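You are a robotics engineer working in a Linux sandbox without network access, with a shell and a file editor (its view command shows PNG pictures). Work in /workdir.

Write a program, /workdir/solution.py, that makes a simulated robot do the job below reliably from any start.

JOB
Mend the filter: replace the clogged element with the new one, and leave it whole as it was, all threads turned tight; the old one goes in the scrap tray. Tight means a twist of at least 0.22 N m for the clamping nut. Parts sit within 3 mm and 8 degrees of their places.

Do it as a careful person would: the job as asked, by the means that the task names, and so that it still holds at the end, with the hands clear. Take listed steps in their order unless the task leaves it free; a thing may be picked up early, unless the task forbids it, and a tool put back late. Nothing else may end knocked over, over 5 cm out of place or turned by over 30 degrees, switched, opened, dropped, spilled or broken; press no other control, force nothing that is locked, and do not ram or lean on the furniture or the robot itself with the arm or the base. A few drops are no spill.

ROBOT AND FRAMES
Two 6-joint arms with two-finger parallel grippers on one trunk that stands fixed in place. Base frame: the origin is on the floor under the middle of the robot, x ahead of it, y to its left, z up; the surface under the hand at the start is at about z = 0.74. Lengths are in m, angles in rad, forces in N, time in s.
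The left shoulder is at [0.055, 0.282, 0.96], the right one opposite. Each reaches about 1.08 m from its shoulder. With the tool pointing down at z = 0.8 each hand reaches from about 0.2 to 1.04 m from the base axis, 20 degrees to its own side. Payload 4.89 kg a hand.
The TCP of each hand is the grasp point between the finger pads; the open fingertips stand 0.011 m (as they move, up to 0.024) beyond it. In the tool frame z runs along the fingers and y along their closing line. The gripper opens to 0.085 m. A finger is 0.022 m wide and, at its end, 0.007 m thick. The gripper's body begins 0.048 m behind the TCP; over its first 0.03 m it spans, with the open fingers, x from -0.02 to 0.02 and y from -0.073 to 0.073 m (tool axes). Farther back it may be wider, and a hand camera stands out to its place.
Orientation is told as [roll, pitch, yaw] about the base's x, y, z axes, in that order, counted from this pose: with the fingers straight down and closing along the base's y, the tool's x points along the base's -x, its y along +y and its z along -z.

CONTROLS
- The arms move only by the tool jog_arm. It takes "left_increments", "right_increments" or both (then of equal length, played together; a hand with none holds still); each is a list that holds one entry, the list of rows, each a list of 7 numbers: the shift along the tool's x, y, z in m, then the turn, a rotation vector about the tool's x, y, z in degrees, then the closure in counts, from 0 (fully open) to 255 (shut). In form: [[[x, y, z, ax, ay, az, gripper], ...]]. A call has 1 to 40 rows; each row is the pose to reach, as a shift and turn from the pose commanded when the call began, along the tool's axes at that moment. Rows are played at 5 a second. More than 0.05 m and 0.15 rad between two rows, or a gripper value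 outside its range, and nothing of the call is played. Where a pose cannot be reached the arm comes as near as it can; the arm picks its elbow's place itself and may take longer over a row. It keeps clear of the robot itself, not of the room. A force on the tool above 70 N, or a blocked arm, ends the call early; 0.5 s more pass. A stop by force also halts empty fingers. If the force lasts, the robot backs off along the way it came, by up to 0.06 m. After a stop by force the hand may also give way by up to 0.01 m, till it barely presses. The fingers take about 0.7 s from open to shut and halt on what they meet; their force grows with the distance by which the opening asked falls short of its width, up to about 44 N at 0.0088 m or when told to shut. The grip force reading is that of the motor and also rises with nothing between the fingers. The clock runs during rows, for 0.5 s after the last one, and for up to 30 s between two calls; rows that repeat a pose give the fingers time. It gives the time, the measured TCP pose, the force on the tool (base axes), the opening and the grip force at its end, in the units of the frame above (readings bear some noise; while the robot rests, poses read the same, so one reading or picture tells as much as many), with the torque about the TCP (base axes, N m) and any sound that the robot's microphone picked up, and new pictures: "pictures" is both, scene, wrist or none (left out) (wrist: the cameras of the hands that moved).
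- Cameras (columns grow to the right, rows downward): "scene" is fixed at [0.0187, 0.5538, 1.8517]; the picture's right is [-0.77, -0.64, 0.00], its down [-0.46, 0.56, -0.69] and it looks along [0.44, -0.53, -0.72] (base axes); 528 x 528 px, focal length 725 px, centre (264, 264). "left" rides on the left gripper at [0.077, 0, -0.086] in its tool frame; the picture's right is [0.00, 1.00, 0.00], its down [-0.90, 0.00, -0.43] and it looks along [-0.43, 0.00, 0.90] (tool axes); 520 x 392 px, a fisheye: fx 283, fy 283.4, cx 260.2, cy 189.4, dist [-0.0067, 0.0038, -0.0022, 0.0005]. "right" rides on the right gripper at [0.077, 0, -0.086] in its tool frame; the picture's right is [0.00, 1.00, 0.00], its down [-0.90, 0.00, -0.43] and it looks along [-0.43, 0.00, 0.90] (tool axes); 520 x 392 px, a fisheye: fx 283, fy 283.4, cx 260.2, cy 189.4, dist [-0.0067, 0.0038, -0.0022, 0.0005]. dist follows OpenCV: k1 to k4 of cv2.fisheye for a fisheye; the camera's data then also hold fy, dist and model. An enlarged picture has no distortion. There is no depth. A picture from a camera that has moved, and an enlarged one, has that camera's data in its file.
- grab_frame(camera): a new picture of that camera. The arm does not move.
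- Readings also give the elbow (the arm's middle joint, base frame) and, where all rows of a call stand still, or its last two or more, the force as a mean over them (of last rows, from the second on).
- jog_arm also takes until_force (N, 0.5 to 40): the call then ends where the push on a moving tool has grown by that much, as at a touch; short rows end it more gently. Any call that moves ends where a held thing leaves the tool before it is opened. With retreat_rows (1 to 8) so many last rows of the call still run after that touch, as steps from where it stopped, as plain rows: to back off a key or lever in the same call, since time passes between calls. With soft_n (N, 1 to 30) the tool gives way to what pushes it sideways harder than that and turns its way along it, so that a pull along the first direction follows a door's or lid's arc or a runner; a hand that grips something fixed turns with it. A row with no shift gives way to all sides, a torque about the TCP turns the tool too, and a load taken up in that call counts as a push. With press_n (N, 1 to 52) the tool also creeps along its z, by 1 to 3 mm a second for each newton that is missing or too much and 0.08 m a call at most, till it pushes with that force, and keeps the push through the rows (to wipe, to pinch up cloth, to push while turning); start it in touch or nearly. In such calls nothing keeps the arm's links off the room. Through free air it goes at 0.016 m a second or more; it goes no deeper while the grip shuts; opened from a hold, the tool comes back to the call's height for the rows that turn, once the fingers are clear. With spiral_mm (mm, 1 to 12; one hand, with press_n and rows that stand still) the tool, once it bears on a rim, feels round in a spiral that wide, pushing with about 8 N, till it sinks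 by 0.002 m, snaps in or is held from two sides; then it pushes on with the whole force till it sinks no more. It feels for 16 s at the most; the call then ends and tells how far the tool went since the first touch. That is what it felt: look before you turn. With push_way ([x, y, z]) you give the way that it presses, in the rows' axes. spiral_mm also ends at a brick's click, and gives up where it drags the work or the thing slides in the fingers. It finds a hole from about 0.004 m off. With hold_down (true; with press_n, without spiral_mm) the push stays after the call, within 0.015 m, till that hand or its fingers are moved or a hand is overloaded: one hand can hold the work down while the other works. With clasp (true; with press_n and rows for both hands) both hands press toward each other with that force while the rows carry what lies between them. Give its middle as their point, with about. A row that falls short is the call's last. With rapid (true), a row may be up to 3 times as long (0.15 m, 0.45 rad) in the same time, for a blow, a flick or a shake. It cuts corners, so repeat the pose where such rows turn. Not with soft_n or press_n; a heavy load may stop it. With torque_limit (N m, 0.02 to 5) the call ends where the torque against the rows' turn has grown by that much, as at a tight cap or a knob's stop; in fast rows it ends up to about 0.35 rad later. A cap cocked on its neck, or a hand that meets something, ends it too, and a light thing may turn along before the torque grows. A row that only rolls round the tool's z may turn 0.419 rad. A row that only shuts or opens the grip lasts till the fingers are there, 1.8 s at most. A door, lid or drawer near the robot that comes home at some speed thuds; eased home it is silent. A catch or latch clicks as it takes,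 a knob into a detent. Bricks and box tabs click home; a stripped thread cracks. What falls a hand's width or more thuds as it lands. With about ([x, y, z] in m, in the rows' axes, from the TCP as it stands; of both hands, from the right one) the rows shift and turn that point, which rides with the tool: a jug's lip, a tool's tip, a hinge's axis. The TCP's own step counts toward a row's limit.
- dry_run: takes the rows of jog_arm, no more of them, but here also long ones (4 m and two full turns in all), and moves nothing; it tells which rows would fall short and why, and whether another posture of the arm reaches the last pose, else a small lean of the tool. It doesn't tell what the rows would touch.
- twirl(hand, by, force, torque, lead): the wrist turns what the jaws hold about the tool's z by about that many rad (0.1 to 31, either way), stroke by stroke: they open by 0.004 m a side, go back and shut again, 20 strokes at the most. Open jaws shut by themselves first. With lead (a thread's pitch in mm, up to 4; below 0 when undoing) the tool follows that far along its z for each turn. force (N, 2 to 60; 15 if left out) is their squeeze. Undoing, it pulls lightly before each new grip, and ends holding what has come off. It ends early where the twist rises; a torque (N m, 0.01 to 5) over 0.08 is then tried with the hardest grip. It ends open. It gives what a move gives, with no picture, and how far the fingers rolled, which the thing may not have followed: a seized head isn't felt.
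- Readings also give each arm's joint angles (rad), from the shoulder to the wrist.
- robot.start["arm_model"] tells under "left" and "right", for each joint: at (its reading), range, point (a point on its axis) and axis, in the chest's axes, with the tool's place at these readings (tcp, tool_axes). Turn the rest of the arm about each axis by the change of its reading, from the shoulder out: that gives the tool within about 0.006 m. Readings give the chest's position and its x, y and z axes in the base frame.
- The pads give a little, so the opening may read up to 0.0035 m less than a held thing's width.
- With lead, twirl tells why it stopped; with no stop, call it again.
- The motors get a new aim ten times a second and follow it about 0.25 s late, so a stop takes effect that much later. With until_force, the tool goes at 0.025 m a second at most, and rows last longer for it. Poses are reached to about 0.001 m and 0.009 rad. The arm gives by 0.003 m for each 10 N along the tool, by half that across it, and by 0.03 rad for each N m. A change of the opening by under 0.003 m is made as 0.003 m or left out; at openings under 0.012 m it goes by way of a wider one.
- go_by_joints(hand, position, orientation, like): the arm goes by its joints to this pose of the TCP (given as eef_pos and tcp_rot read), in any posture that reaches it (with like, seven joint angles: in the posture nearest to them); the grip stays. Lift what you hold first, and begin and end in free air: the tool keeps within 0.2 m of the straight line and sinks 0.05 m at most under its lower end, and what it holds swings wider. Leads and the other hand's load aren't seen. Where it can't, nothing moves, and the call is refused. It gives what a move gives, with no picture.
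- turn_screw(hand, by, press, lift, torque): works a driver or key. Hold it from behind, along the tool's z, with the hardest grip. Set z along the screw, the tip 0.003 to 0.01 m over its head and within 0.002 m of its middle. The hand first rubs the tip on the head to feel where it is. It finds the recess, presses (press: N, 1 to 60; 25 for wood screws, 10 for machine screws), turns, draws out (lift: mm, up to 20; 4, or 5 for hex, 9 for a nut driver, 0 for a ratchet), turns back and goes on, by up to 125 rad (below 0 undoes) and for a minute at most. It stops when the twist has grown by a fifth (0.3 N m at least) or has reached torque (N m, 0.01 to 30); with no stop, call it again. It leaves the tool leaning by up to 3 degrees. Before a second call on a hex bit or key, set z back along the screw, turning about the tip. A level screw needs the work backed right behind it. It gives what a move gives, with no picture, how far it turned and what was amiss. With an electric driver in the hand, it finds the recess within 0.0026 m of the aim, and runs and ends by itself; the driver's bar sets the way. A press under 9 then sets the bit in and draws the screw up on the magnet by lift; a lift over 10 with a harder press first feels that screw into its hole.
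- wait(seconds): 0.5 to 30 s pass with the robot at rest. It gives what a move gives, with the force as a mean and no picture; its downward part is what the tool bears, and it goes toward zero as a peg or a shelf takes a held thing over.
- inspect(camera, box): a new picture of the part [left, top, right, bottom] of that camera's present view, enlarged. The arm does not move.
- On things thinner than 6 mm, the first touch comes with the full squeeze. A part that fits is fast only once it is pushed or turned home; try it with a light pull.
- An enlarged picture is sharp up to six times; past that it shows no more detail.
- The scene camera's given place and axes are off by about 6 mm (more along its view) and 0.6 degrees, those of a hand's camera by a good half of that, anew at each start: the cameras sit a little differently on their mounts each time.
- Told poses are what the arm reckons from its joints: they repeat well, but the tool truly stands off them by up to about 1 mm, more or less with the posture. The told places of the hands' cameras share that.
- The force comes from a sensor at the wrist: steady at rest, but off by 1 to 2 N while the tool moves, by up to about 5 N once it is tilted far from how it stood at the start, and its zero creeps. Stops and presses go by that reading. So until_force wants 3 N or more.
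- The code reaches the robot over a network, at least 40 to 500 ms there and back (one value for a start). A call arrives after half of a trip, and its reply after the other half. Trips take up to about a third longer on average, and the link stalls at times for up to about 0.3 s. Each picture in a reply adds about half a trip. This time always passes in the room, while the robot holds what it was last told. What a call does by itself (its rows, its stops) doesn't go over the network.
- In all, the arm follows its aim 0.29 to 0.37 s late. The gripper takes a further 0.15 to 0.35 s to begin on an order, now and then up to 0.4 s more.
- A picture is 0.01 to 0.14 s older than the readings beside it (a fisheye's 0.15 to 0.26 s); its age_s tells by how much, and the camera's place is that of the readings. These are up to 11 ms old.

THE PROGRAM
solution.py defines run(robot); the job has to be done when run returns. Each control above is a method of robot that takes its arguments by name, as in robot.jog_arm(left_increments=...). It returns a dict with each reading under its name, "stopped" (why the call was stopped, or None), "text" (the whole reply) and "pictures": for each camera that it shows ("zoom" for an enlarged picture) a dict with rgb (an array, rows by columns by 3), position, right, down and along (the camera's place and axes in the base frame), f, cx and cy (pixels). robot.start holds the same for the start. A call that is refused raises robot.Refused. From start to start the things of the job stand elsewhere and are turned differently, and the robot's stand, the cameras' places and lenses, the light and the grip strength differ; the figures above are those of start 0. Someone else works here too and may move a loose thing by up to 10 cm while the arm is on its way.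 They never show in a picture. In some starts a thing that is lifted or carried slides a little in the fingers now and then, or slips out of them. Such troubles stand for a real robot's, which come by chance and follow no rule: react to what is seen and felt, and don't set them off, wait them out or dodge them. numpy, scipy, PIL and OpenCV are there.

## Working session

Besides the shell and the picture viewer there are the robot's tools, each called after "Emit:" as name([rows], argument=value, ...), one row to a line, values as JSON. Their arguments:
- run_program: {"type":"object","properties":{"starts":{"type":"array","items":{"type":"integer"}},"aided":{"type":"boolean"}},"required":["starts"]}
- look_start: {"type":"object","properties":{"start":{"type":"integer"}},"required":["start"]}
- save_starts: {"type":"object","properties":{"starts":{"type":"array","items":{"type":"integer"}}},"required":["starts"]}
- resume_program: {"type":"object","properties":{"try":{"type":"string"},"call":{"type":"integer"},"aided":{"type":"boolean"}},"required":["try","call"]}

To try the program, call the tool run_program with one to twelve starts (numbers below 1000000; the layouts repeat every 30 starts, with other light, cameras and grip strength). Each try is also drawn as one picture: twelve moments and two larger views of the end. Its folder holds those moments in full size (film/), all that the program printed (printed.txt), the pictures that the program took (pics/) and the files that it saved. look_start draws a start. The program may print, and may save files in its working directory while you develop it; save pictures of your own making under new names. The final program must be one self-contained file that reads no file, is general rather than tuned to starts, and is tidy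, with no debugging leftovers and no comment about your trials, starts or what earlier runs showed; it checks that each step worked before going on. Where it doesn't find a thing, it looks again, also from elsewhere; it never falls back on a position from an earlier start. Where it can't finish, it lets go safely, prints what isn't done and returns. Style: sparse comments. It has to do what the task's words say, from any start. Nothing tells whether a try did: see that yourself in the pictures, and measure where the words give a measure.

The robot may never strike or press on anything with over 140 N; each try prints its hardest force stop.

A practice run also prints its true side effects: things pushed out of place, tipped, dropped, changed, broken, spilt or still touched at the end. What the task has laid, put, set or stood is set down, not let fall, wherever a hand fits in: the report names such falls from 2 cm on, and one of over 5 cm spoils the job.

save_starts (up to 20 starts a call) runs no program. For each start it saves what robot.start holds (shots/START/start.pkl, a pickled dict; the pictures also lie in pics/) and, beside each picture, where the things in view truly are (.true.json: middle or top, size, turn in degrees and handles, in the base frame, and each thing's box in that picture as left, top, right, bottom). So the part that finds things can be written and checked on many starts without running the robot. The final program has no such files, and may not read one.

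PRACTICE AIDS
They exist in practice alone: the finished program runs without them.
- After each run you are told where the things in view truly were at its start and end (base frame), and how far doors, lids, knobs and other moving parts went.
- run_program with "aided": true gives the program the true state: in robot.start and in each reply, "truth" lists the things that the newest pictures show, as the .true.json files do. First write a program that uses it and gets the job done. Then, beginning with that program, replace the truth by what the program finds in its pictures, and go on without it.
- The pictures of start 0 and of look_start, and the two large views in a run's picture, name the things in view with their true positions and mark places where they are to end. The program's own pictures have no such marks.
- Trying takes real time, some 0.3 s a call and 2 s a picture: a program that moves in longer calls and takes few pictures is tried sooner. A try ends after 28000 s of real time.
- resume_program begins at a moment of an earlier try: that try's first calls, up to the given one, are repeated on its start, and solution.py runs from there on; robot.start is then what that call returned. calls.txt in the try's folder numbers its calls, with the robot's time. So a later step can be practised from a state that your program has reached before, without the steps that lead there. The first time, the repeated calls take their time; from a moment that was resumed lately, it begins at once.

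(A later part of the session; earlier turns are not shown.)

```bash
cd /workdir && cat src/d_world.py src/e_hand.py
```

```text
# ---------------------------------------------------------------- the things on the table

def border(half_x, half_y, z, step):
    return np.vstack([grid(spaced(half_x, step), [-half_y, half_y], [z]),
                      grid([-half_x, half_x], spaced(half_y, step), [z])])


class Fixture:
    """A thing that stands on the table. Its marks are points of its own frame with the colour seen there."""

    MARKS, YAWS = [], spaced(np.pi / 2, 0.13)

    def __init__(self, origin, yaw):
        self.origin, self.yaw, self.frame = origin, yaw, turn(EZ * yaw)

    def local(self, points):
        return (points - self.origin) @ self.frame

    @classmethod
    def find(cls, views, around, reach):
        """The best match within reach of a place on the table, and its score."""
        origin, yaw = around, 0.0
        for step, yaws in ((0.01, cls.YAWS), (0.004, cls.YAWS), (0.0015, None)):
            origins = origin + grid(spaced(reach, step), spaced(reach, step), [0])
            yaws = yaw + spaced(0.08, 0.016) if yaws is None else yaws
            scores = cls.scores(views, origins, yaws, step)
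            i, j = np.unravel_index(scores.argmax(), scores.shape)
            origin, yaw, reach = origins[j], yaws[i], 2.5 * step
        return cls(origin, yaw), float(scores.max())

    @classmethod
    def scores(cls, views, origins, yaws, step):
        product = 1.0
        for colour, points in cls.MARKS:
            sums = np.zeros((len(yaws), len(origins), 2))
            for view in views:
                blur = 0.4 * step * view.scale(origins.mean(axis=0)) + 0.7
                image = cv2.GaussianBlur(np.dstack([view.colour(colour), view.open]), (0, 0), blur)
                for i, yaw in enumerate(yaws):
                    sums[i] += sample(image, view.project(origins[:, None] + points @ turn(EZ * yaw).T)).mean(axis=1)
            product = product * (sums[..., 0] + 0.05) / (sums[..., 1] + 0.15)
        return product ** (1 / len(cls.MARKS))


class Filter(Fixture):
    PLATE, BLOCK, ROD, NUT_SEAT = 0.0066, 0.042, 0.161, 0.145
    MARKS = [('green', np.vstack([circle(0.02, z, 4) for z in (0.06, 0.085, 0.11)])),
             ('black', circle(0.012, 0.17, 6)),
             ('teal', np.vstack([grid([-0.041, 0.041], spaced(0.04, 0.04), [PLATE]),
                                 grid([-0.02, 0.02], [-0.062, 0.062], [PLATE])])),
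             ('wood', border(0.056, 0.078, 0, 0.04))]

    def distance(self, points):
        q = self.local(points)
        r = np.hypot(q[..., 0], q[..., 1])
        return np.minimum.reduce([box_distance(q, 0, [0.046, 0.068, 0.008]),
                                  box_distance(q, 0, [0.033, 0.033, self.BLOCK]),
                                  box_distance(q, 0, [0.01, 0.062, 0.034]),
                                  box_distance(np.abs(q), [0.036, 0.058, 0], [0.007, 0.007, 0.014]),
                                  np.maximum(r - 0.022, q[..., 2] - 0.048),
                                  np.maximum(r - 0.01, q[..., 2] - 0.056),
                                  np.maximum(r - 0.004, q[..., 2] - self.ROD)])

    def edges(self, eye):
        """The edges of the plate, its bolts, the cover and the nut while the filter is whole."""
        cover, nut = Body(COVER, self.origin + EZ * self.BLOCK), Body(NUT, self.origin + EZ * self.NUT_SEAT)
        points, tangents = [], []
        for sign in (-1, 1):
            for out, along, half, length in ((EX, EY, 0.046, 0.062), (EY, EX, 0.068, 0.04)):
                z = self.PLATE if sign * self.local(eye) @ out < half else 0
                points.append(sign * half * out + z * EZ + spaced(length, 0.002)[:, None] * along)
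                tangents.append(np.tile(along, (len(points[-1]), 1)))
            for y in (-0.058, 0.058):
                points.append([sign * 0.036, y, 0] + circle(0.0071, 0.0089, 32))
                tangents.append(np.cross(EZ, circle(1, 0, 32)))
        plate = self.origin + np.vstack(points) @ self.frame.T, np.vstack(tangents) @ self.frame.T
        points, tangents = (np.vstack(rows) for rows in zip(plate, cover.edges(eye), nut.edges(eye)))
        seen = in_sight(points, eye, lambda p: np.minimum.reduce([
            box_distance(self.local(p), EZ * 0.028, [0.033, 0.033, 0.014]), cover.distance(p), nut.distance(p)]))
        return points[seen], tangents[seen]


class Tray(Fixture):
    FLOOR, RIM = 0.004, 0.035
    MARKS = [('red', border(0.05, 0.065, RIM, 0.03)), ('red', border(0.045, 0.06, FLOOR, 0.03)),
             ('wood', border(0.066, 0.081, RIM / 2, 0.03))]

    def distance(self, points):
        q = self.local(points)
        return np.maximum(box_distance(q, 0, [0.056, 0.071, self.RIM]),
                          -box_distance(q, EZ * (1 + self.FLOOR), [0.049, 0.064, 1]))

    def holds(self, body):
        return box_distance(self.local(at_height(body.middle, body.lowest())), 0, [0.05, 0.065, 0.02]) < 0


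class Leaflet(Fixture):
    """An A-frame card; its origin is the middle of its front edge."""

    YAWS = spaced(0.6, 0.1)
    SLOPE = np.array([0.124, 0, 0.265])
    MARKS = [('white', grid([0], spaced(0.2, 0.04), [0]) + SLOPE * 0.04),
             ('white', grid([-0.204, 0.204], [0.05, 0.15, 0.25]) @ [EY, SLOPE]),
             ('wood', grid([-0.008], spaced(0.2, 0.04), [0])),
             ('wood', grid([0, 0.01], [-0.22, 0.22], [0]))]

    def distance(self, points):
        q = self.local(points)
        front = q @ unit(np.cross(self.SLOPE, EY))
        return np.maximum.reduce([front, q[..., 0] - 0.195, np.abs(q[..., 1]) - 0.21, q[..., 2] - self.SLOPE[2]]) - 0.003


class Part:
    """A loose part. It is gripped within its band of heights, that deep beyond the TCP when taken from above."""

    def __init__(self, name, shape, colour, seat, band, depth, tilts):
        self.name, self.shape, self.colour = name, shape, colour
        self.seat, self.band, self.depth = seat, band, depth
        self.tilts = np.radians(tilts)
        self.two_ended = 180 not in tilts
        self.width = 2 * shape.radius
        self.body = None


class Bench:
    """What is known of the table and the things on it."""

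    def __init__(self):
        self.table = TABLE_ABOUT
        self.filter = self.tray = self.leaflet = None
        self.nut = Part('clamping nut', NUT, 'black', Filter.NUT_SEAT, (0.0165, 0.0165), 0.011, (0, 50, 90, 180))
        self.washer = Part('sealing washer', WASHER, 'white', 0.136, (0.0045, 0.0045), 0.021, (0, 90))
        self.cover = Part('cover', COVER, 'green', Filter.BLOCK, (0.02, 0.074), 0.009, (0, 90, 180))
        self.retainer = Part('retainer', RETAINER, 'brown', 0.106, (0.011, 0.011), 0.02, (0, 90, 143, 180))
        self.old = Part('clogged element', ELEMENT, 'brown', 0.048, (0.012, 0.053), 0.02, (0, 90))
        self.new = Part('new element', ELEMENT, 'white', 0.048, (0.012, 0.053), 0.02, (0, 90))
        self.parts = [self.nut, self.washer, self.cover, self.retainer, self.old, self.new]

    def seated(self, part):
        return Body(part.shape, self.filter.origin + EZ * part.seat)

    def on_rod(self, body):
        off = body.foot - self.filter.origin
        return norm(off[:2]) < 0.008 and off[2] > 0.03 and body.tilt < 0.5

    def things(self, but=None):
        bodies = [part.body for part in self.parts if part is not but]
        return [thing for thing in (self.filter, self.tray, self.leaflet, *bodies) if thing is not None]

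    def distance(self, points, but=None):
        """How far the points are from the nearest thing on the table."""
        return np.minimum.reduce([thing.distance(points) for thing in self.things(but)])

    def room(self, points):
        """The least clearance of these points; the table may come a little nearer than the things."""
        return min(self.distance(points).min(), points[..., 2].min() - self.table + 0.003)

    def bears(self, body, part):
        """Whether a body could rest like that: on something, and in nothing."""
        points = body.skin()[0]
        gap = min(self.distance(points, but=part).min(), body.lowest() - self.table)
        return -0.005 < gap < 0.005


# ---------------------------------------------------------------- the arms


def fingertip(width):
    """How far the fingertips stand beyond the TCP at that opening."""
    return np.sqrt(0.057 ** 2 - (width / 2 - 0.005) ** 2) - 0.0328


def hand_points(width):
    """Points on the gripper and its camera, in the tool frame."""
    y, tip = width / 2, fingertip(width)
    finger = np.vstack([box_skin([-0.011, y, tip - 0.022], [0.011, y + 0.008, tip], 0.006),
                        box_skin([-0.012, y, tip - 0.042], [0.012, y + 0.016, tip - 0.028], 0.008),
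                        box_skin([-0.02, y + 0.004, -0.078], [0.02, y + 0.031, tip - 0.05], 0.014)])
    return np.vstack([finger, finger * [1, -1, 1],
                      box_skin([-0.02, -0.04, -0.068], [0.02, 0.04, -0.048], 0.01),
                      *(circle(0.04, z, 16) for z in np.linspace(-0.07, -0.16, 6)),
                      box_skin([-0.056, -0.015, -0.12], [-0.04, 0.015, -0.085], 0.018),
                      box_skin([0.045, -0.014, -0.113], [0.098, 0.014, -0.079], 0.014)])


class Pose:
    def __init__(self, position, rotation):
        self.position, self.rotation = np.array(position, float), rotation
        self.pointing = rotation[:, 2]

    def shifted(self, shift):
        return Pose(self.position + shift, self.rotation)

    def backed(self, distance):
        return self.shifted(-distance * self.pointing)

    def at_height(self, z):
        return Pose(at_height(self.position, z), self.rotation)

    def place(self, points):
        return self.position + points @ self.rotation.T

    def carry(self, body):
        return body.moved(self.position, self.rotation)

    def relate(self, body):
        return body.moved(-self.position).moved(0.0, self.rotation.T)

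    def turn_to(self, other):
        return norm(turn_vector(self.rotation.T @ other.rotation))

    def steps_to(self, goal, step, long_way=False):
        """Evenly spaced poses up to the goal; the tool swings the short way and rolls either way round."""
        swing = turn_vector(turn_onto(self.pointing, goal.pointing))
        roll = turn_vector((turn(swing) @ self.rotation).T @ goal.rotation)[2]
        roll -= long_way * np.copysign(2 * np.pi, roll)
        shift = goal.position - self.position
        count = int(max(norm(shift) / step, np.hypot(norm(swing), roll) / 0.13)) + 1
        return [Pose(self.position + shift * s, turn(swing * s) @ self.rotation @ turn(EZ * roll * s))
                for s in np.arange(1, count + 1) / count]


def pose_holding(held, rotation, foot):
    """The tool pose that has the held body's foot at that point."""
    return Pose(foot - rotation @ held.foot, rotation)


class Chain:
    """An arm's joints: which poses it reaches, and where its links then are."""

    def __init__(self, model, start):
        origin, frame = np.array(start['chest position']), np.array(start['chest axes'])
        self.used = [i for i, axis in enumerate(model['axis']) if norm(axis) > 0.5]
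        self.rest, self.range, points, axes = (np.array(model[k])[self.used] for k in ('at', 'range', 'point', 'axis'))
        self.points, self.axes = origin + points @ frame, unit(axes @ frame)
        self.tcp, self.tool = origin + np.array(model['tcp']) @ frame, (np.array(model['tool_axes']) @ frame).T

    def forward(self, angles):
        rotation, shift, points, axes = np.eye(3), np.zeros(3), [], []
        for point, axis, angle in zip(self.points, self.axes, angles - self.rest):
            points.append(rotation @ point + shift)
            axes.append(rotation @ axis)
            rotation = rotation @ turn(axis * angle)
            shift = points[-1] - rotation @ point
        return np.array(points), np.array(axes), Pose(rotation @ self.tcp + shift, rotation @ self.tool)

    def solve(self, angles, goal):
        """The angles next to these that reach the goal well away from a singular posture, or None."""
        for _ in range(20):
            points, axes, pose = self.forward(angles)
            error = np.r_[goal.position - pose.position, 0.3 * turn_vector(goal.rotation @ pose.rotation.T)]
            jacobian = np.c_[np.cross(axes, pose.position - points), 0.3 * axes].T
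            if norm(error) < 2 * MM:
                within = (np.abs(angles - self.range.mean(axis=1)) < np.ptp(self.range, axis=1) / 2 + 0.01).all()
                return angles if within and np.linalg.svd(jacobian, compute_uv=False)[-1] > 0.035 else None
            step = np.linalg.solve(jacobian.T @ jacobian + 2e-4 * np.eye(len(angles)), jacobian.T @ error)
            angles = angles + step / max(1.0, np.abs(step).max() / 0.5)
        return None

    def links(self, angles):
        """The middles of balls, 0.06 m in radius, that hold the arm from its elbow to its wrist."""
        points, axes, pose = self.forward(angles)
        line = [points[2], points[3], points[4], pose.backed(0.245).position, pose.backed(0.19).position]
        return np.vstack([np.linspace(a, b, 6) for a, b in zip(line, line[1:])])


class Arm:
    """One arm with its gripper and camera. Its bias takes the positions it tells to those of the bench."""

    def __init__(self, robot, side):
        self.robot, self.side = robot, side
        self.chain = Chain(robot.start['arm_model'][side], robot.start)
        self.home = Pose([0.42, 0.5 if side == 'left' else -0.5, 1.1], down())
        self.mount, self.bias, self.wood = np.zeros(6), np.zeros(3), None
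        self.part = self.held = None
        self.grip = 0
        self.read(robot.start)
        self.aim = self.first_pose = self.pose
        self.lens = View(robot.start['pictures'][side], self.mount)

    def read(self, reply):
        def reading(name):
            return np.array(reply[f'{self.side}_{name}'])

        rotation = Rotation.from_euler('xyz', reading('tcp_rot')).as_matrix() @ down()
        self.pose = Pose(reading('eef_pos') + self.bias, rotation)
        self.angles = reading('joint angles')[self.chain.used]
        self.width, self.torque = float(reading('width')), reading('wrist_torque')
        self.stopped = reply['stopped'] or ''
        return reply

    def play(self, poses, opening=None, **options):
        """Go through the poses, and tell whether the arm got to the end unstopped."""
        if opening is not None:
            self.grip = int(np.clip(round(255 * (1 - opening / 0.085)), 0, 255))
        while poses:
            rows = []
            for pose in poses[:40]:
                shift = self.aim.rotation.T @ (pose.position - self.aim.position)
                rotation = turn_vector(self.aim.rotation.T @ pose.rotation)
                if norm(rotation) > 2.9:
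                    break
                rows.append([*map(float, shift), *map(float, np.degrees(rotation)), self.grip])
            self.read(self.robot.jog_arm(**{f'{self.side}_increments': [rows]}, **options))
            self.aim, poses = poses[len(rows) - 1], poses[len(rows):]
            if self.aim.turn_to(self.pose) > 0.015:
                self.aim = Pose(self.aim.position, self.pose.rotation)
            if self.stopped or norm(self.aim.position - self.pose.position) > 0.004:
                short, self.aim = not self.stopped, Pose(self.pose.position, self.aim.rotation)
                self.stopped = 'it fell short' if short else self.stopped
                break
        if self.part and (self.width < self.part.width - 0.006 or 'left the tool' in self.stopped):
            raise Setback(f'the {self.part.name} slipped out of the fingers')
        return not self.stopped

    def go(self, goal, step=0.04, opening=None, **options):
        poses = self.aim.steps_to(goal, step)
        return self.play(poses + [poses[-1]] * ('until_force' not in options), opening, **options)

    def shift(self, shift, step=0.02, **options):
        return self.go(self.aim.shifted(shift), step, **options)

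    def settle(self, goal, tolerance=0.45 * MM):
        """Go to a nearby pose and take out what is left of the error."""
        self.go(goal, 0.02)
        for _ in range(4):
            error = goal.position - self.pose.position
            tilt = turn_vector(turn_onto(self.pose.pointing, goal.pointing))
            if norm(error[:2]) < tolerance and abs(error[2]) < 2 * tolerance and norm(tilt) < 0.008:
                break
            self.go(Pose(self.aim.position + 0.8 * error, turn(0.8 * tilt) @ self.aim.rotation))

    def set_fingers(self, opening):
        self.play([self.aim] * 3, opening)

    def twirl(self, **options):
        reply = self.read(self.robot.twirl(hand=self.side, force=30, **options))
        self.aim = self.pose
        self.grip = 255 if 'still held' in self.stopped else round(255 * (1 - self.width / 0.085))
        return abs(reply.get('fingers rolled', 0))

    def view_of(self, picture):
        view = View({**picture, 'position': picture['position'] + self.bias}, self.mount, self.wood)
        if view.dist is not None:
            view.block(self.pose.place(hand_points(self.width)), 0.006)
            if self.held:
                view.block(self.pose.carry(self.held).skin()[0], 0.008)
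        return view

    def picture(self):
        return self.view_of(self.robot.grab_frame(camera=self.side)['pictures'][self.side])

    def close_up(self, point, half):
        """An enlarged picture of what lies within half a span of the point."""
        self.lens.remount(self.mount)
        point = self.first_pose.place((point - self.pose.position) @ self.pose.rotation)
        reach = np.clip(half * self.lens.scale(point), 45, 190)
        middle = np.clip(self.lens.project(point), reach, self.lens.size - reach)
        box = [int(x) for x in (*(middle - reach), *(middle + reach))]
        return self.view_of(self.robot.inspect(camera=self.side, box=box)['pictures']['zoom'])
```

```bash
cd /workdir && cat src/f_fit.py src/g_plan.py
```

```text
# ---------------------------------------------------------------- measuring

def blur_for(view, point, step):
    return int(np.clip(round(0.7 * step * view.scale(point)), 2, 7))


def calibrate(views, filter_):
    """The camera's mount and the filter's place, from pictures of it taken from several sides."""
    spread = np.r_[[0.004] * 3, [0.006] * 3, 0.03, 0.03, 1e-5, 0.1]
    state = np.r_[np.zeros(6), filter_.origin, filter_.yaw]
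    expected = state.copy()

    def apply():
        for view in views:
            view.remount(state[:6])
        return Filter(state[6:9].copy(), state[9])

    for reach, step in ((0.018, 0.003), (0.006, 0.0015)):
        model, rows, found = apply(), [], []
        shifts = grid(*[spaced(reach, step)] * 3)
        for view in views:
            score = Outline(view, model, model.origin).match(shifts, blur_for(view, model.origin, step))
            rows.append(np.c_[-view.axes, np.zeros((3, 3)), np.eye(3), np.zeros(3)] / step)
            found.append(shifts[score.argmax()] / step)
        state += robust_step(np.concatenate(found), 3.0, np.vstack(rows), 0, expected - state, spread)
    for reach in (*REACHES, 3):
        model, rows = apply(), []
        for view in views:
            offset, weight, flow = Outline(view, model, view.eye).measure(reach)
            yaw = flow[:, 5] + flow[:, :3] @ np.cross(EZ, view.eye - model.origin)
            rows.append((offset, weight, np.c_[-flow[:, :3] @ view.axes, -flow[:, 3:] @ view.axes, flow[:, :3], yaw]))
        offset, weight, jacobian = (np.concatenate(r) for r in zip(*rows))
        state += robust_step(offset, weight, jacobian, reach, expected - state, spread)
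    return state[:6], apply(), agreement(offset, weight)


RESTING = np.array([0.01, 0.01, 0.0007, 0.01, 0.01, 0.3])
STACKED = np.array([0.001, 0.001, 0.004, 0.01, 0.01, 0.01])
GRIPPED = np.array([0.004, 0.0004, 0.003, 0.01, 0.08, 0.01])
LOOSE = np.array([0.01, 0.01, 0.006, 0.2, 0.2, 0.3])


def refine(body, views, spread, frame, pivot):
    """Move the body till its edges lie on the pictures'; spread is its freedom along and about the frame's axes."""
    basis, moved = np.kron(np.eye(2), frame), np.zeros(6)
    for reach in REACHES:
        rows = [Outline(view, body, pivot).measure(reach) for view in views]
        offset, weight, flow = (np.concatenate(r) for r in zip(*rows))
        step = robust_step(offset, weight, flow @ basis, reach, -moved, spread)
        shift, rotation = np.split(basis @ step, 2)
        body, pivot, moved = body.moved(shift, turn(rotation), pivot), pivot + shift, moved + step
    return body, agreement(offset, weight)


def colour_share(body, view, colour, shifts=np.zeros((1, 3))):
    """How much of the side that faces the camera has that colour, after each of the shifts."""
    points, normals = body.skin()
    points = points[(normals * unit(view.eye - points)).sum(axis=1) > 0.4]
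    return sample(view.colour(colour), view.project(points[::len(points) // 40 + 1] + shifts[:, None])).mean(axis=1)


def fit(part, views, guesses, shifts, step, spread, frame=np.eye(3), pinch=None, count=1):
    """Try each guess at each shift and refine the best few; gives (body, edge score, colour score), best first."""
    ranked = []
    for body in guesses:
        score = sum(Outline(view, body, body.middle).match(shifts, blur_for(view, body.middle, step))
                    + 0.3 * colour_share(body, view, part.colour, shifts) for view in views)
        ranked.append((score.max(), body.moved(shifts[score.argmax()])))
    found = []
    for _, body in sorted(ranked, key=lambda pair: -pair[0])[:count]:
        pivot = body.middle if pinch is None else body.foot + body.axis * pinch
        body, score = refine(body, views, spread, frame, pivot)
        body = body.reversed() if part.two_ended and pinch is None and body.axis[2] < 0 else body
        found.append((body, score, np.mean([colour_share(body, view, part.colour) for view in views])))
    return sorted(found, key=lambda entry: -entry[1] - 0.2 * entry[2])


def convincing(edges, colour):
    return edges > 0.33 and colour > 0.08


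def blobs(view, part, around, reach):
    """Places near a point, at the height of a lying part, where the part's colour stands out."""
    cell = 0.003
    steps = spaced(reach, cell)
    points = around + EZ * part.shape.radius + grid(steps, steps, [0])
    image = cv2.GaussianBlur(view.colour(part.colour), (0, 0), 1.0)
    share = sample(image, view.project(points)).reshape(len(steps), -1)
    size = 0.7 * part.shape.radius / cell
    strength = ndimage.gaussian_filter(share, size) - ndimage.gaussian_filter(share, 3 * size)
    peaks = (strength == ndimage.maximum_filter(strength, int(3 * size))) & (strength > 0.035)
    return list(zip(strength[peaks], points[peaks.ravel()]))


# ---------------------------------------------------------------- planning

MOST_TILT = np.radians(63)
SLANTS = np.radians([0, 30, 45, 60, 90, 120, 135, 150, 180])
NEUTRAL = Pose(np.zeros(3), down())


class Planner:
    """Chooses ways, grasps and places that keep clear of the things on the bench."""

    def __init__(self, bench):
        self.bench = bench

    def room(self, poses, points):
        return self.bench.room(np.array([pose.place(points) for pose in poses]))

    def follow(self, arm, angles, poses, links=True):
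        """The joint angles after these poses; None if one is out of reach or brings a link too near a thing."""
        for pose in poses:
            angles = arm.chain.solve(angles, pose)
            if angles is None or links and self.bench.room(arm.chain.links(angles)) < 0.065:
                return None
        return angles

    def reach(self, arm, start, angles, goal):
        """Whether the tool must roll the long way to the goal, and the joint angles there; None if out of reach."""
        for long_way in (False, True):
            there = self.follow(arm, angles, start.steps_to(goal, 0.08, long_way), links=False)
            if there is not None:
                return (long_way, there) if self.follow(arm, there, [goal]) is not None else None
        return None

    def route(self, arm, goal, opening=None):
        """Poses that lead up, over whatever is in the way, and down to the goal; or None."""
        start, way = arm.aim, self.reach(arm, arm.aim, arm.angles, goal)
        if way is None:
            return None
        points = hand_points(min(max(arm.width, opening or 0), 0.085))
        if arm.held:
            points = np.vstack([points, arm.held.skin()[0][::3]])
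        near_start, near_goal = (min(0.018, self.room([pose], points) - 0.003) for pose in (start, goal))
        for height in max(start.position[2], goal.position[2]) + np.arange(0, 0.36, 0.02):
            up, over = start.at_height(height), goal.at_height(height)
            if self.room(up.steps_to(over, 0.025, way[0]), points) < 0.018:
                continue
            poses = start.steps_to(up, 0.04) + up.steps_to(over, 0.04, way[0]) + over.steps_to(goal, 0.04)
            if (self.room(start.steps_to(up, 0.015), points) < near_start
                    or self.room(over.steps_to(goal, 0.015), points) < near_goal):
                return None
            if self.follow(arm, arm.angles, poses) is not None:
                return poses
        return None

    def grasps(self, part, slant):
        """Clear (pose, opening) pairs, best first, with the fingers at that angle to the part's axis."""
        body, options = part.body, []
        pinch = np.interp(slant, np.radians([60, 120]), part.band[::-1])
        depth = part.depth if slant == 0 else 0.011
        shut, (u, v) = hand_points(part.width), across(body.axis)
        ends = [body, body.reversed()] if part.two_ended else [body]
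        for end, spin, sign in itertools.product(ends, np.arange(24) * np.pi / 12, (1, -1) if slant else (1,)):
            y = np.cos(spin) * u + np.sin(spin) * v
            z = sign * np.sin(slant) * np.cross(end.axis, y) - np.cos(slant) * end.axis
            if angle_between(z, -EZ) > MOST_TILT:
                continue
            pose = Pose(end.foot + end.axis * pinch - z * depth, np.c_[np.cross(y, z), y, z])
            sunk = self.bench.table + 1.5 * MM - pose.place(shut)[:, 2].min()
            if sunk > 0.011:
                continue
            pose = pose.shifted(EZ * max(sunk, 0))
            for gap in (0.022, 0.012):
                room = self.room([pose.backed(d) for d in (0, 0.015, 0.03, 0.05)], hand_points(part.width + gap))
                if room > 0.0035:
                    beside = self.bench.distance(pose.place(hand_points(part.width + gap)), but=part).min()
                    cost = 0.003 * pose.turn_to(NEUTRAL) + 0.03 * abs(y[2]) - min(beside, 0.02) - gap
                    options.append((cost, pose, part.width + gap, end))
                    break
        return [option[1:] for option in sorted(options, key=lambda option: option[0])]

    def landings(self, part, held, spot, near=NEUTRAL, drop=0.001):
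        """Clear tool poses that rest the held part on a spot, as upright as the grasp allows."""
        slant = angle_between(held.axis, -EZ)
        axis = EZ if slant < MOST_TILT else EX if slant < np.pi / 2 + MOST_TILT else -EZ
        rotation = turn_onto(held.axis, axis)
        if axis is EX:
            rotation = turn(EX * -np.arctan2(rotation[1, 2], -rotation[2, 2])) @ rotation
        shut, opened = hand_points(part.width), hand_points(part.width + 0.02)
        turned = [Pose(np.zeros(3), turn(EZ * yaw) @ rotation) for yaw in np.arange(24) * np.pi / 12]
        for pose in sorted(turned, key=near.turn_to):
            body = pose.carry(held)
            pose = pose.shifted(body.resting(spot).foot - body.foot)
            sunk = spot[2] + MM - pose.place(shut)[:, 2].min()
            if sunk < drop and self.bench.distance(body.resting(spot + EZ * 0.02).skin()[0], but=part).min() > 0.008:
                pose = pose.shifted(EZ * max(sunk, 0))
                points = np.array([pose.backed(d).place(opened) for d in (0.005, 0.03, 0.06)])
                if self.bench.distance(points, but=part).min() > 0.005:
                    yield pose

    def spots(self, part, roomy):
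        """Free places in front of the filter that both hands reach, best first."""
        origin = self.bench.filter.origin
        spots = grid(np.arange(0.38, 0.66, 0.02), np.arange(-0.2, 0.15, 0.02), [self.bench.table])
        free = self.bench.distance(spots + EZ * 0.01, but=part)
        cost = np.linalg.norm(spots - origin + [0.15, 0.04, 0], axis=1) + 5 * np.maximum(0.085 + 0.05 * roomy - free, 0)
        chosen = []
        for i in np.argsort(cost):
            if free[i] > 0.06 and all(norm(spots[i] - other) > 0.06 for other in chosen):
                chosen.append(spots[i])
        return chosen[:8]

    def grasp(self, arms, part):
        """The most upright grasp that an arm can make and from which it can put the part down again."""
        for slant in SLANTS:
            options = self.grasps(part, slant)
            for arm, (pose, opening, end) in itertools.product(arms, options[:12]):
                way = self.reach(arm, arm.aim, arm.angles, pose)
                above_it = pose.backed(standoff(pose, end))
                if way is None or self.route(arm, above_it, opening) is None:
                    continue
                landings = (landing for spot in self.spots(part, slant > 0)[:3]
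                            for landing in itertools.islice(self.landings(part, pose.relate(end), spot), 8))
                if any(self.reach(arm, pose, way[1], landing) for landing in landings):
                    part.body = end
                    return arm, pose, opening
        raise Trouble(f'no hand can get at the {part.name}')


def standoff(pose, body):
    """How far the tool backs off from a grasp to have its fingertips well clear of the body."""
    return 0.045 - ((body.skin()[0] - pose.position) @ pose.pointing).min()
```

```bash
cd /workdir && cat src/h_job.py; cat dev/trace.py dev/build.sh
```

```text
# ---------------------------------------------------------------- the job

PITCH = 1.25
THREAD_ENGAGED = 0.007
TIGHT = 0.3


class Job:
    def __init__(self, robot):
        self.robot, self.bench = robot, Bench()
        self.plan = Planner(self.bench)
        self.right, self.left = Arm(robot, 'right'), Arm(robot, 'left')
        self.last_seen = {}

    # ---- moving

    def arms_for(self, point):
        return [self.left, self.right] if point[1] > 0.12 else [self.right, self.left]

    def travel(self, arm, goal, opening=None):
        """Go to the goal with the other arm out of the way; False if there is no way there."""
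        poses = self.plan.route(arm, goal, opening)
        if poses is None:
            return False
        if goal is not arm.home:
            self.go_home(self.left if arm is self.right else self.right)
        if not arm.play(poses + poses[-1:], opening):
            raise Setback(f'the {arm.side} arm was held up: {arm.stopped}')
        return True

    def go_home(self, arm):
        if norm(arm.pose.position - arm.home.position) > 0.01 and not self.travel(arm, arm.home):
            arm.go(arm.aim.at_height(arm.home.position[2]))
            self.travel(arm, arm.home)

    def release(self, arm, distance):
        opening = min(max(arm.width, arm.part.width + 0.02 if arm.part else 0.04), 0.085)
        arm.part = arm.held = None
        arm.set_fingers(opening)
        arm.go(arm.aim.backed(distance), 0.02)

    # ---- looking

    def lookouts(self, near):
        """Pictures from high above a place, then from all round it."""
        for offset in ((-0.06, 0), (0.1, 0), (0.03, 0.18), (0.03, -0.18), (-0.2, 0), (-0.15, 0.28), (-0.15, -0.28),
                       (0.15, 0.3), (0.15, -0.3)):
            stand = at_height(np.clip(near[:2] + offset, [0.36, -0.5], [0.8, 0.5]), self.bench.table + 0.33)
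            for arm in self.arms_for(stand):
                if self.travel(arm, Pose(stand, down()), 0.085):
                    yield arm.picture()
                    break

    def survey(self):
        """Find the filter, the tray and the leaflet."""
        bench, arms = self.bench, (self.right, self.left)
        views = [arm.view_of(self.robot.start['pictures'][arm.side]) for arm in arms]
        for arm, view in zip(arms, views):
            pixels = view.project(grid(np.arange(0.3, 0.7, 0.01), spaced(0.4, 0.01), [bench.table]))
            arm.wood = view.wood = np.median(sample(view.rgb, pixels[sample(view.open, pixels) > 0.99]), axis=0)
        middle = np.array([0.68, 0, bench.table])
        for x, y in ((0.55, 0.2), (0.7, 0.25), (0.45, 0.3), (0.6, 0.42), (None, None)):
            found = [kind.find(views, middle, 0.36) for kind in (Filter, Tray, Leaflet)]
            if min(score for _, score in found) > 0.55 or x is None:
                break
            for arm, side in zip(arms, (-1, 1)):
                arm.go(Pose([x, side * y, bench.table + 0.4], down()))
            views = [arm.picture() for arm in arms]
        bench.filter, bench.tray, bench.leaflet = (thing if score > 0.5 else None for thing, score in found)
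        if bench.filter is None or bench.tray is None:
            raise Trouble('the filter or the scrap tray is not to be seen')
        self.note_whole_filter()

    def note_whole_filter(self):
        for part in self.bench.parts:
            if part is not self.bench.new:
                part.body = self.bench.seated(part)

    def gauge(self, arm):
        """Measure how the arm's camera sits and where this arm finds the filter."""
        bench, filter_ = self.bench, self.bench.filter
        height = Filter.NUT_SEAT + NUT.height
        for rise in (0.04, 0.05, 0.06):
            views = []
            for yaw in (-1.7, 1.7, 0):
                if self.travel(arm, Pose(filter_.origin + EZ * (height + rise), down(yaw)), 0.085):
                    views.append(arm.close_up(filter_.origin + EZ * 0.1, 0.078))
            mount, found, score = calibrate(views, filter_) if len(views) > 1 else (None, None, 0)
            if score > 0.5:
                break
        else:
            raise Trouble(f'the {arm.side} hand cannot make out the filter')
        top = found.origin + EZ * (height + fingertip(0))
        arm.go(Pose(top + EZ * 0.015, down()), opening=0)
        if arm.shift(-EZ * 0.03, 0.0012, until_force=3):
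            raise Trouble('the clamping nut is not where it was seen')
        error = arm.pose.position[2] - top[2]
        arm.shift(EZ * 0.03)
        arm.mount = mount + np.r_[EZ * error @ views[-1].told_axes, 0, 0, 0]
        return Filter(found.origin + EZ * error, found.yaw)

    def get_bearings(self):
        bench = self.bench
        self.survey()
        bench.filter = self.gauge(self.left)
        bench.table = bench.filter.origin[2]
        self.note_whole_filter()
        self.right.bias = bench.filter.origin - self.gauge(self.right).origin
        view = next(self.lookouts(bench.filter.origin))
        for name in ('tray', 'leaflet'):
            thing = getattr(bench, name)
            if thing:
                found, score = thing.find([view], at_height(thing.origin, bench.table), 0.03)
                setattr(bench, name, found if score > 0.6 else thing)

    def confirm(self, arm, part):
        """Look closely at where the part should be and note how it lies; its body is None if it isn't there."""
        body = part.body
        view = arm.close_up(body.middle, part.shape.size + 0.016)
        if self.bench.on_rod(body):
            shifts = grid(spaced(0.003, 0.001), spaced(0.003, 0.001), spaced(0.009, 0.0015))
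            guesses, spread = [body], STACKED
        else:
            shifts, spread = grid(spaced(0.014, 0.0014), spaced(0.014, 0.0014), [0]), RESTING
            yaws = spaced(0.24, 0.08) if np.sin(body.tilt) > 0.3 else [0]
            guesses = [body.moved(0.0, turn(EZ * yaw), body.middle) for yaw in yaws]
        found, edges, colour = fit(part, [view], guesses, shifts, 0.0014, spread)[0]
        self.last_seen[part] = body.middle
        part.body = found if convincing(edges, colour) else None
        return part.body is not None

    def close_ups(self, part, point, height):
        """Enlarged pictures of a place from two sides."""
        views, yaws = [], []
        for rise, arm, yaw in itertools.product((0, 0.05, 0.11, 0.19), self.arms_for(point), (0, 1.3, -1.3, 2.3, -2.3)):
            pose = Pose(at_height(point, height + rise), down(yaw))
            sight = np.linspace(pose.place(np.array([0.077, 0, -0.086])), point, 30)[:-4]
            if (len(views) < 2 and yaw not in yaws and self.plan.room([pose], hand_points(0.085)) > 0.02
                    and self.bench.distance(sight).min() > 0.003 and self.travel(arm, pose, 0.085)):
                views.append(arm.close_up(point, part.shape.size + 0.045))
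                yaws.append(yaw)
        return views

    def examine(self, part, point):
        """The part's pose if it rests near that point, in any way; else None."""
        bench, shape = self.bench, part.shape
        views = self.close_ups(part, point, bench.table + 2 * shape.size + 0.06)
        if not views:
            return None
        floors = [0, Filter.PLATE, Filter.BLOCK] if bench.filter.distance(point) < 0.04 else [0]
        step, eye = max(0.002, shape.size / 16), views[0].eye
        shifts = grid(spaced(0.04, step), spaced(0.04, step), [0])
        for tilts in (part.tilts, np.radians([20, 40, 60, 75] + [105, 120, 140, 160] * (not part.two_ended))):
            guesses = []
            for tilt, floor in itertools.product(tilts, floors):
                count = max(1, round(np.sin(tilt) * np.pi * shape.size / step))
                yaws = np.arange(count) * np.pi / count * (1 if part.two_ended and np.cos(tilt) < 0.01 else 2)
                for yaw in yaws:
                    body = Body(shape, point, level(yaw) * np.sin(tilt) + EZ * np.cos(tilt))
                    body = body.resting(at_height(point, bench.table + floor))
                    along_sight = (point - eye) * (body.middle - point)[2] / (point - eye)[2]
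                    guesses.append(body.moved(at_height(along_sight, 0)))
            for body, edges, colour in fit(part, views, guesses, shifts, step, LOOSE, count=8):
                if convincing(edges, colour) and bench.bears(body, part):
                    return self.squared(part, body, views)
        return None

    def squared(self, part, body, views):
        """The body in the stable pose on the table that it is next to, if the pictures agree."""
        tilt = min(part.tilts, key=lambda stable: abs(stable - body.tilt))
        if abs(tilt - body.tilt) > 0.1 or abs(body.lowest() - self.bench.table) > 0.003:
            return body
        axis = unit(at_height(body.axis, 0)) * np.sin(tilt) + EZ * np.cos(tilt)
        stable = Body(part.shape, body.foot, axis).resting(at_height(body.middle, self.bench.table))
        stable, score = refine(stable, views, RESTING, np.eye(3), stable.middle)
        return stable if score > refine(body, views, LOOSE, np.eye(3), body.middle)[1] - 0.05 else body

    def examine_rod(self, part):
        """The part's pose if it sits or hangs on the rod; else None."""
        seat = self.bench.seated(part)
        tip = self.bench.filter.origin + EZ * Filter.ROD
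        views = self.close_ups(part, seat.foot + EZ * part.shape.height + EX * 0, tip[2] + 0.06)
        leans = [np.zeros(3)] + [0.12 * level(a) for a in np.arange(8) * np.pi / 4]
        guesses = [seat.moved(0.0, turn(lean), seat.middle) for lean in leans]
        shifts = grid(spaced(0.006, 0.002), spaced(0.006, 0.002), np.arange(0, 0.04, 0.002))
        for body, edges, colour in fit(part, views, guesses, shifts, 0.002, LOOSE, count=3) if views else ():
            if convincing(edges, colour) and self.bench.on_rod(body) and body.foot[2] > seat.foot[2] - 0.003:
                return Body(part.shape, body.foot) if body.tilt < 0.05 else body
        return None

    def find(self, part):
        """Search for a part, beginning where it was last seen."""
        bench, tried = self.bench, []
        near = at_height(self.last_seen.get(part, bench.filter.origin + EY * 0.14), bench.table)
        if norm(near - bench.filter.origin) < 0.05:
            part.body = self.examine_rod(part)
        for view in self.lookouts(near) if part.body is None else ():
            ranked = []
            for strength, point in blobs(view, part, near, 0.45):
                sight = np.linspace(view.eye, point, 80)
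                behind = [thing for thing in bench.things() if thing.distance(sight).min() < 0.004]
                if (all(thing in (bench.filter, bench.tray) for thing in behind) and 0.2 < point[0] < 1
                        and abs(point[1]) < 0.55 and all(norm(point - other) > 0.025 for other in tried)):
                    ranked.append((strength * 0.3 ** len(behind) * np.exp(-norm(point - near) / 0.3), point))
            for _, point in sorted(ranked, key=lambda pair: -pair[0])[:2]:
                tried.append(point)
                part.body = self.examine(part, point)
                if part.body:
                    return
        if part.body is None:
            raise Trouble(f'the {part.name} is not to be found')

    def see_held(self, arm):
        """Measure how the part sits in the fingers."""
        part, body, frame = arm.part, arm.pose.carry(arm.held), arm.pose.rotation
        views = [arm.close_up(body.middle, part.shape.size + 0.012)]
        pinch = np.clip((arm.pose.backed(-0.012).position - body.foot) @ body.axis, *part.band)
        pivot = body.foot + body.axis * pinch
        found, score = refine(body, views, GRIPPED, frame, pivot)
        guesses = [body.moved(0.0, turn(frame[:, 1] * angle), pivot) for angle in spaced(0.42, 0.06)]
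        shifts = grid(spaced(0.009, 0.001), [0], np.arange(-0.006, 0.018, 0.001)) @ frame.T
        slid, slid_score, _ = fit(part, views, guesses, shifts, 0.001, GRIPPED, frame, pinch, count=3)[0]
        if slid_score > score + 0.05:
            found, score = slid, slid_score
        if score > 0.25:
            arm.held = arm.pose.relate(found)

    def look_down_on(self, arm, point):
        """A picture from straight above the point, whatever the hand holds; None if there is no way there."""
        for rise, yaw in itertools.product((0.19, 0.25, 0.31), (0, 0.8, -0.8)):
            pose = Pose(point + level(yaw) * 0.06 + EZ * rise, down(yaw))
            points = np.vstack([hand_points(0.085), *([arm.held.skin()[0]] if arm.held else [])])
            if self.plan.room([pose], points) > 0.02 and self.travel(arm, pose):
                return arm.picture()
        return None

    # ---- handling

    def take(self, part, goal):
        """Grip the part and lift it clear, if possible with an arm that reaches the goal."""
        for _ in range(5):
            if part.body is None:
                self.find(part)
            arms = sorted(self.arms_for(part.body.middle), key=lambda arm: not self.reaches(arm, goal))
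            arm, pose, opening = self.plan.grasp(arms, part)
            planned, distance = part.body, standoff(pose, part.body)
            self.travel(arm, pose.backed(distance), opening)
            if not self.confirm(arm, part):
                continue
            body = part.body if part.body.axis @ planned.axis > 0 else part.body.reversed()
            if norm(body.middle - planned.middle) < 0.004 and angle_between(body.axis, planned.axis) < 0.1:
                break
        else:
            raise Setback(f'the {part.name} does not stay in one place')
        rotation = turn_onto(planned.axis, body.axis) if body.tilt > 0.05 else np.eye(3)
        pose = Pose(body.middle + rotation @ (pose.position - planned.middle), rotation @ pose.rotation)
        on_rod = self.bench.on_rod(body)
        arm.settle(pose.backed(distance))
        arrived = arm.shift(pose.pointing * distance, 0.005, until_force=6)
        arrived = arrived or norm(arm.pose.position - pose.position) < 0.003
        if arrived and on_rod and part is self.bench.nut:
            self.unscrew(arm, pose)
        elif arrived:
            arm.set_fingers(0)
        part.body = None
        if not arrived or abs(arm.width - part.width) > 0.004:
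            arm.play([arm.aim] * 3, opening)
            arm.go(arm.aim.backed(distance), 0.02)
            raise Setback(f'the fingers did not get the {part.name}')
        held = pose.relate(body)
        arm.part, arm.held = part, held.moved(-EY * held.middle[1])
        self.lift(arm, on_rod)
        return arm

    def reaches(self, arm, point):
        return self.plan.reach(arm, arm.aim, arm.angles, Pose(point + EZ * 0.25, down())) is not None

    def lift(self, arm, on_rod):
        foot, before = arm.pose.carry(arm.held).foot, arm.aim
        rise = self.bench.filter.origin[2] + Filter.ROD + 0.02 - foot[2] if on_rod else 0.03
        if not arm.shift(EZ * rise, 0.02, until_force=20):
            name = arm.part.name
            arm.go(before, 0.005, until_force=20)
            self.release(arm, 0.06)
            raise Setback(f'the {name} is caught')

    def set_down(self, arm, spot):
        """Rest the held part on the spot and let it go; False if the hand cannot get there."""
        part = arm.part
        landings = itertools.islice(self.plan.landings(part, arm.held, spot, drop=0.006), 12)
        if not any(self.travel(arm, landing.shifted(EZ * 0.03)) for landing in landings):
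            return False
        self.see_held(arm)
        landing = next(self.plan.landings(part, arm.held, spot, arm.aim, drop=0.012), None)
        if landing is None or landing.turn_to(arm.aim) > 0.7:
            return False
        arm.go(landing.shifted(EZ * 0.012), 0.02)
        if arm.shift(-EZ * 0.03, 0.002, until_force=3.5):
            return False
        body = arm.pose.carry(arm.held)
        self.release(arm, standoff(arm.pose, body))
        part.body = body.resting(at_height(body.middle, spot[2]))
        if not self.confirm(arm, part):
            raise Setback(f'the {part.name} did not stay where it was put')
        return True

    def park(self, arm):
        """Put the held part on a bare place of the table."""
        part = arm.part
        for spot in self.plan.spots(part, not is_square(arm.held)):
            view = self.look_down_on(arm, spot)
            if view and is_bare(view, spot) and self.set_down(arm, spot):
                return
        raise Trouble(f'there is no free place for the {part.name}')

    def find_tray(self, arm):
        bench = self.bench
        for offset in ((0, 0, 0), (0, 0.08, 0.05), (-0.1, 0, 0.05), (0, -0.1, 0.05), (-0.15, 0.1, 0.1)):
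            view = self.look_down_on(arm, bench.tray.origin + offset)
            tray, score = Tray.find([view], bench.tray.origin, 0.14) if view else (None, 0)
            if score > 0.62:
                bench.tray = tray
                return tray
        raise Trouble('the scrap tray is not to be found')

    def scrap(self, arm):
        part = arm.part
        if not self.set_down(arm, self.find_tray(arm).origin + EZ * Tray.FLOOR):
            self.park(arm)
        if not self.find_tray(arm).holds(part.body):
            raise Setback(f'the {part.name} is not in the tray')

    def slip_on(self, arm, rest):
        """Lower the held part over the rod until its foot is as high as rest; False if it won't go."""
        origin = self.bench.filter.origin
        foot = origin + EZ * (Filter.ROD + 0.01)
        for _ in range(3):
            if not self.travel(arm, pose_holding(arm.held, down(), foot + EZ * 0.015)):
                return False
            self.see_held(arm)
            if not is_square(arm.held):
                return False
            arm.settle(pose_holding(arm.held, turn_onto(down() @ arm.held.axis, EZ) @ down(), foot))
            for felt in range(3):
                arm.shift(EZ * (rest - 0.006 - arm.pose.carry(arm.held).foot[2]), 0.004, until_force=6)
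                if arm.pose.carry(arm.held).foot[2] < rest + 0.0025:
                    return True
                if felt < 2:
                    arm.play([arm.aim] * 2, press_n=8, spiral_mm=3, push_way=list(map(float, -arm.aim.rotation[2])))
            self.lift(arm, True)
        return False

    def put_on(self, arm):
        """Put the held part in its place on the filter."""
        part, seat = arm.part, self.bench.seated(arm.part)
        is_nut = part is self.bench.nut
        if not self.slip_on(arm, seat.foot[2] + THREAD_ENGAGED * is_nut):
            self.park(arm)
            raise Setback(f'the {part.name} does not go on')
        distance = standoff(arm.pose, arm.pose.carry(arm.held))
        if is_nut:
            self.screw_down(arm)
        self.release(arm, distance)
        part.body = seat
        if not self.confirm(arm, part) or norm(part.body.foot - seat.foot) > 0.002:
            raise Setback(f'the {part.name} is not on its seat')
        part.body = seat

    # ---- the nut

    def unscrew(self, arm, pose):
        turned = 0.0
        for _ in range(8):
            turned += arm.twirl(by=-31, lead=-PITCH, torque=1.0)
            if 'still held' in arm.stopped or 'nothing' in arm.stopped:
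                return
            self.follow_nut(arm, pose.position + EZ * min(turned * PITCH * MM / 2 / np.pi, THREAD_ENGAGED))
        raise Trouble('the clamping nut does not come off')

    def screw_down(self, arm):
        start, turned = arm.pose.position, 0.0
        self.last_seen[arm.part] = start
        arm.part = arm.held = None
        for _ in range(8):
            turned += arm.twirl(by=31, lead=PITCH, torque=TIGHT)
            if 'twist' in arm.stopped or 'nothing' in arm.stopped:
                return
            self.follow_nut(arm, start - EZ * min(turned * PITCH * MM / 2 / np.pi, THREAD_ENGAGED))

    def follow_nut(self, arm, position):
        arm.settle(Pose(position, turn_onto(arm.aim.pointing, -EZ) @ arm.aim.rotation), 0.7 * MM)

    def prove_tight(self):
        """Turn the nut on, slowly, until it stands the twist."""
        nut, arm = self.bench.nut, self.right
        position = nut.body.foot + EZ * (nut.band[0] + nut.depth)
        self.travel(arm, Pose(position + EZ * 0.035, down()), nut.width + 0.02)
        arm.settle(Pose(position + EZ * 0.035, down()))
        arm.shift(-EZ * 0.035, 0.005, until_force=6)
        for _ in range(10):
            start, slack = arm.aim, arm.torque[2]
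            arm.set_fingers(0)
            limit = float(max(TIGHT - (arm.torque[2] - slack), 0.03))
            arm.play([Pose(start.position, start.rotation @ turn(EZ * a)) for a in np.arange(1, 41) * 0.015], torque_limit=limit)
            twist = arm.torque[2] - slack
            arm.set_fingers(nut.width + 0.02)
            arm.go(start)
            if twist > TIGHT - 0.04:
                arm.shift(EZ * 0.05)
                return
        raise Trouble('the clamping nut does not come tight')

    # ---- the steps

    def bring(self, part, deliver, goal):
        """Take the part and deliver it. A part that lies askew is first stood up; one that is lost is searched for."""
        for _ in range(16):
            try:
                arm = self.take(part, goal)
                if is_square(arm.held) and self.reaches(arm, goal):
                    return deliver(arm)
                self.park(arm)
            except Setback as setback:
                print(f'Trying again: {setback}.')
                self.regain(part)
        raise Trouble(f'the {part.name} could not be brought to its place')

    def regain(self, part):
        for arm in (self.right, self.left):
            if arm.part and arm.width < part.width - 0.006 or 'left the tool' in arm.stopped:
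                self.last_seen[part] = arm.pose.position
                arm.part = arm.held = None
                arm.go(arm.aim.backed(0.06), 0.02)
            elif arm.part:
                self.park(arm)

    def mend(self):
        bench = self.bench
        self.get_bearings()
        self.find(bench.new)
        rod = bench.filter.origin
        for part in (bench.nut, bench.washer, bench.cover, bench.retainer):
            self.bring(part, self.park, rod)
        self.bring(bench.old, self.scrap, bench.tray.origin)
        for part in (bench.new, bench.retainer, bench.cover, bench.washer, bench.nut):
            self.bring(part, self.put_on, rod)
        self.prove_tight()

    def let_go(self):
        for arm in (self.right, self.left):
            if arm.part:
                arm.shift(-EZ * (arm.pose.position[2] - self.bench.table), 0.004, until_force=4)
                self.release(arm, 0.08)
            self.go_home(arm)


def is_square(held):
    return angle_between(held.axis, -EZ) < 0.3


def is_bare(view, spot):
    points = grid(spaced(0.05, 0.002), spaced(0.05, 0.002), [0])
    pixels = view.project(spot + points[np.linalg.norm(points, axis=1) < 0.05])
    seen = sample(view.open, pixels)
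    return seen.mean() > 0.3 and sample(view.colour('wood'), pixels).sum() > 0.97 * seen.sum()


def run(robot):
    job = Job(robot)
    try:
        job.mend()
        print('The filter is mended.')
    except (Trouble, Setback, robot.Refused) as trouble:
        print(f'Not done: {trouble}.')
    job.let_go()


# ================= practice wrapper (not part of the final program)
import pickle as _pk, time as _tm, traceback as _tb, functools as _ft, sys as _sys
np.set_printoptions(suppress=True, linewidth=200, precision=4)
_LOG = [None]; _TRUTH = {}; _REC = []; _N = [0]
def _log(*a):
    print(*a, file=_LOG[0], flush=True)
def _b(b):
    return 'None' if b is None else f'mid={b.middle.round(4)} ax={b.axis.round(3)}'
class _Robot:
    def __init__(s, robot):
        s._r, s.start, s.Refused = robot, robot.start, robot.Refused
        s._keep('start', {}, robot.start)
    def _keep(s, name, kw, r):
        d = dict(r)
        d['pictures'] = {k: {**p, 'rgb': cv2.imencode('.png', np.asarray(p['rgb']))[1]} for k, p in (r.get('pictures') or {}).items()}
        if _REC is not None:
            with open('rec.pkl', 'ab') as f: _pk.dump((name, kw, d), f)
        for t in r.get('truth', []):
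            if 'centre' in t: _TRUTH[t['name']] = (_N[0], t)
    def __getattr__(s, name):
        def call(**kw):
            _N[0] += 1
            try: r = getattr(s._r, name)(**kw)
            except s.Refused as e:
                _log(_N[0], name, 'REFUSED', e, kw); raise
            s._keep(name, kw, r)
            h = kw.get('hand') or kw.get('camera') or ('left' if 'left_increments' in kw else 'right')
            opts = {k: v for k, v in kw.items() if 'increments' not in k and k not in ('hand', 'camera')}
            if h + '_eef_pos' in r:
                rows = kw.get(h + '_increments', [[]])[0]
                extra = [l for l in r['text'].split('\n') if not l.startswith(('left', 'right', 'chest', 'time', 'stopped'))]
                _log(f"{_N[0]:4d} {r['time']:.1f} {name[:4]} {h[0]} n={len(rows)} g={rows[-1][6] if rows else ''}", opts or '', 'p', r[h + '_eef_pos'], 'rot', r[h + '_tcp_rot'], 'F', r[h + '_wrist_force'], 'T', r[h + '_wrist_torque'], 'w', r[h + '_width'], (r['stopped'] or '')[:110], extra or '')
            else:
                _log(f'{_N[0]:4d} {name} {h[0]}', opts or '', r['text'][:300] if name == 'dry_run' else '')
            return r
        return call
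_TN = {'clamping nut': 'nut', 'sealing washer': 'washer', 'cover': 'cover', 'retainer': 'retainer', 'clogged element': 'clogged', 'new element': 'new element'}
def _true(part):
    for k, (n, t) in _TRUTH.items():
        if _TN[part.name] in k and 'goal' not in k and ('nut' not in k or 'clamping' in k) and n >= _N[0] - 1: return f" TRUE {t['centre']} tilt {t.get('tilt')} yaw {t.get('yaw')}"
    return ''
def _wrap(owner, name, after=None, before=None):
    f = owner[name] if isinstance(owner, dict) else getattr(owner, name)
    @_ft.wraps(f)
    def g(*a, **k):
        if before: before(*a, **k)
        t = _tm.process_time(); r = f(*a, **k)
        if after: _log(f'     > {name}', after(r, *a, **k), f'[{_tm.process_time() - t:.1f}s]')
        return r
    if isinstance(owner, dict): owner[name] = g
    else: setattr(owner, name, g)
_G = globals()
_wrap(_G, 'calibrate', lambda r, *a: f'mount {(r[0][:3] * 1e3).round(1)} {np.degrees(r[0][3:]).round(2)} o {r[1].origin} score {r[2]:.2f}')
_wrap(_G, 'fit', lambda r, part, *a, **k: f'{part.name} ' + ' | '.join(f'{_b(b)} e={e:.2f} c={c:.2f}' for b, e, c in r[:2]) + _true(part))
_wrap(Job, 'gauge', lambda r, s, arm: f'{arm.side} {r.origin}')
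_wrap(Job, 'survey', lambda r, s: ' '.join(f'{t.origin} {t.yaw:.2f}' for t in (s.bench.filter, s.bench.tray, s.bench.leaflet) if t))
_wrap(Job, 'see_held', lambda r, s, arm: f'{arm.part.name} tool: {_b(arm.held)} world: {_b(arm.pose.carry(arm.held))}' + _true(arm.part), lambda s, arm: _log('     < held', _b(arm.held)))
_wrap(Job, 'find', lambda r, s, part: f'{part.name} {_b(part.body)}', lambda s, part: _log('=== find', part.name, s.last_seen.get(part)))
_wrap(Job, 'examine', None, lambda s, part, point: _log('     < examine', point))
_wrap(Job, 'find_tray', lambda r, s, arm: f'{r.origin} {r.yaw:.2f} {_TRUTH.get("scrap tray", (0, {}))[1].get("centre")}')
_wrap(Job, 'bring', None, lambda s, part, deliver, goal: _log('=== bring', part.name, deliver.__name__))
_wrap(Job, 'regain', None, lambda s, part: _log('=== SETBACK', _sys.exc_info()[1]))
_wrap(Planner, 'grasp', lambda r, s, arms, part: f'{r[0].side} p={r[1].position} z={r[1].pointing.round(2)} x={r[1].rotation[:, 0].round(2)} open={r[2]:.3f}')
_wrap(_G, 'is_bare', lambda r, v, spot: f'{spot} {r}')
_run = run
def run(robot):
    _LOG[0] = open('log.txt', 'w') if _REC is not None else _sys.stdout
    try: _G.get('_main', _run)(_Robot(robot))
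    except Exception:
        _log(_tb.format_exc()); print(_tb.format_exc()[-600:])
#!/bin/bash
cd /workdir; if [ "$1" = final ]; then cat src/*.py > solution.py; else cat src/*.py dev/trace.py "$@" > solution.py; fi; python3 -m py_compile solution.py; wc -l solution.py
```

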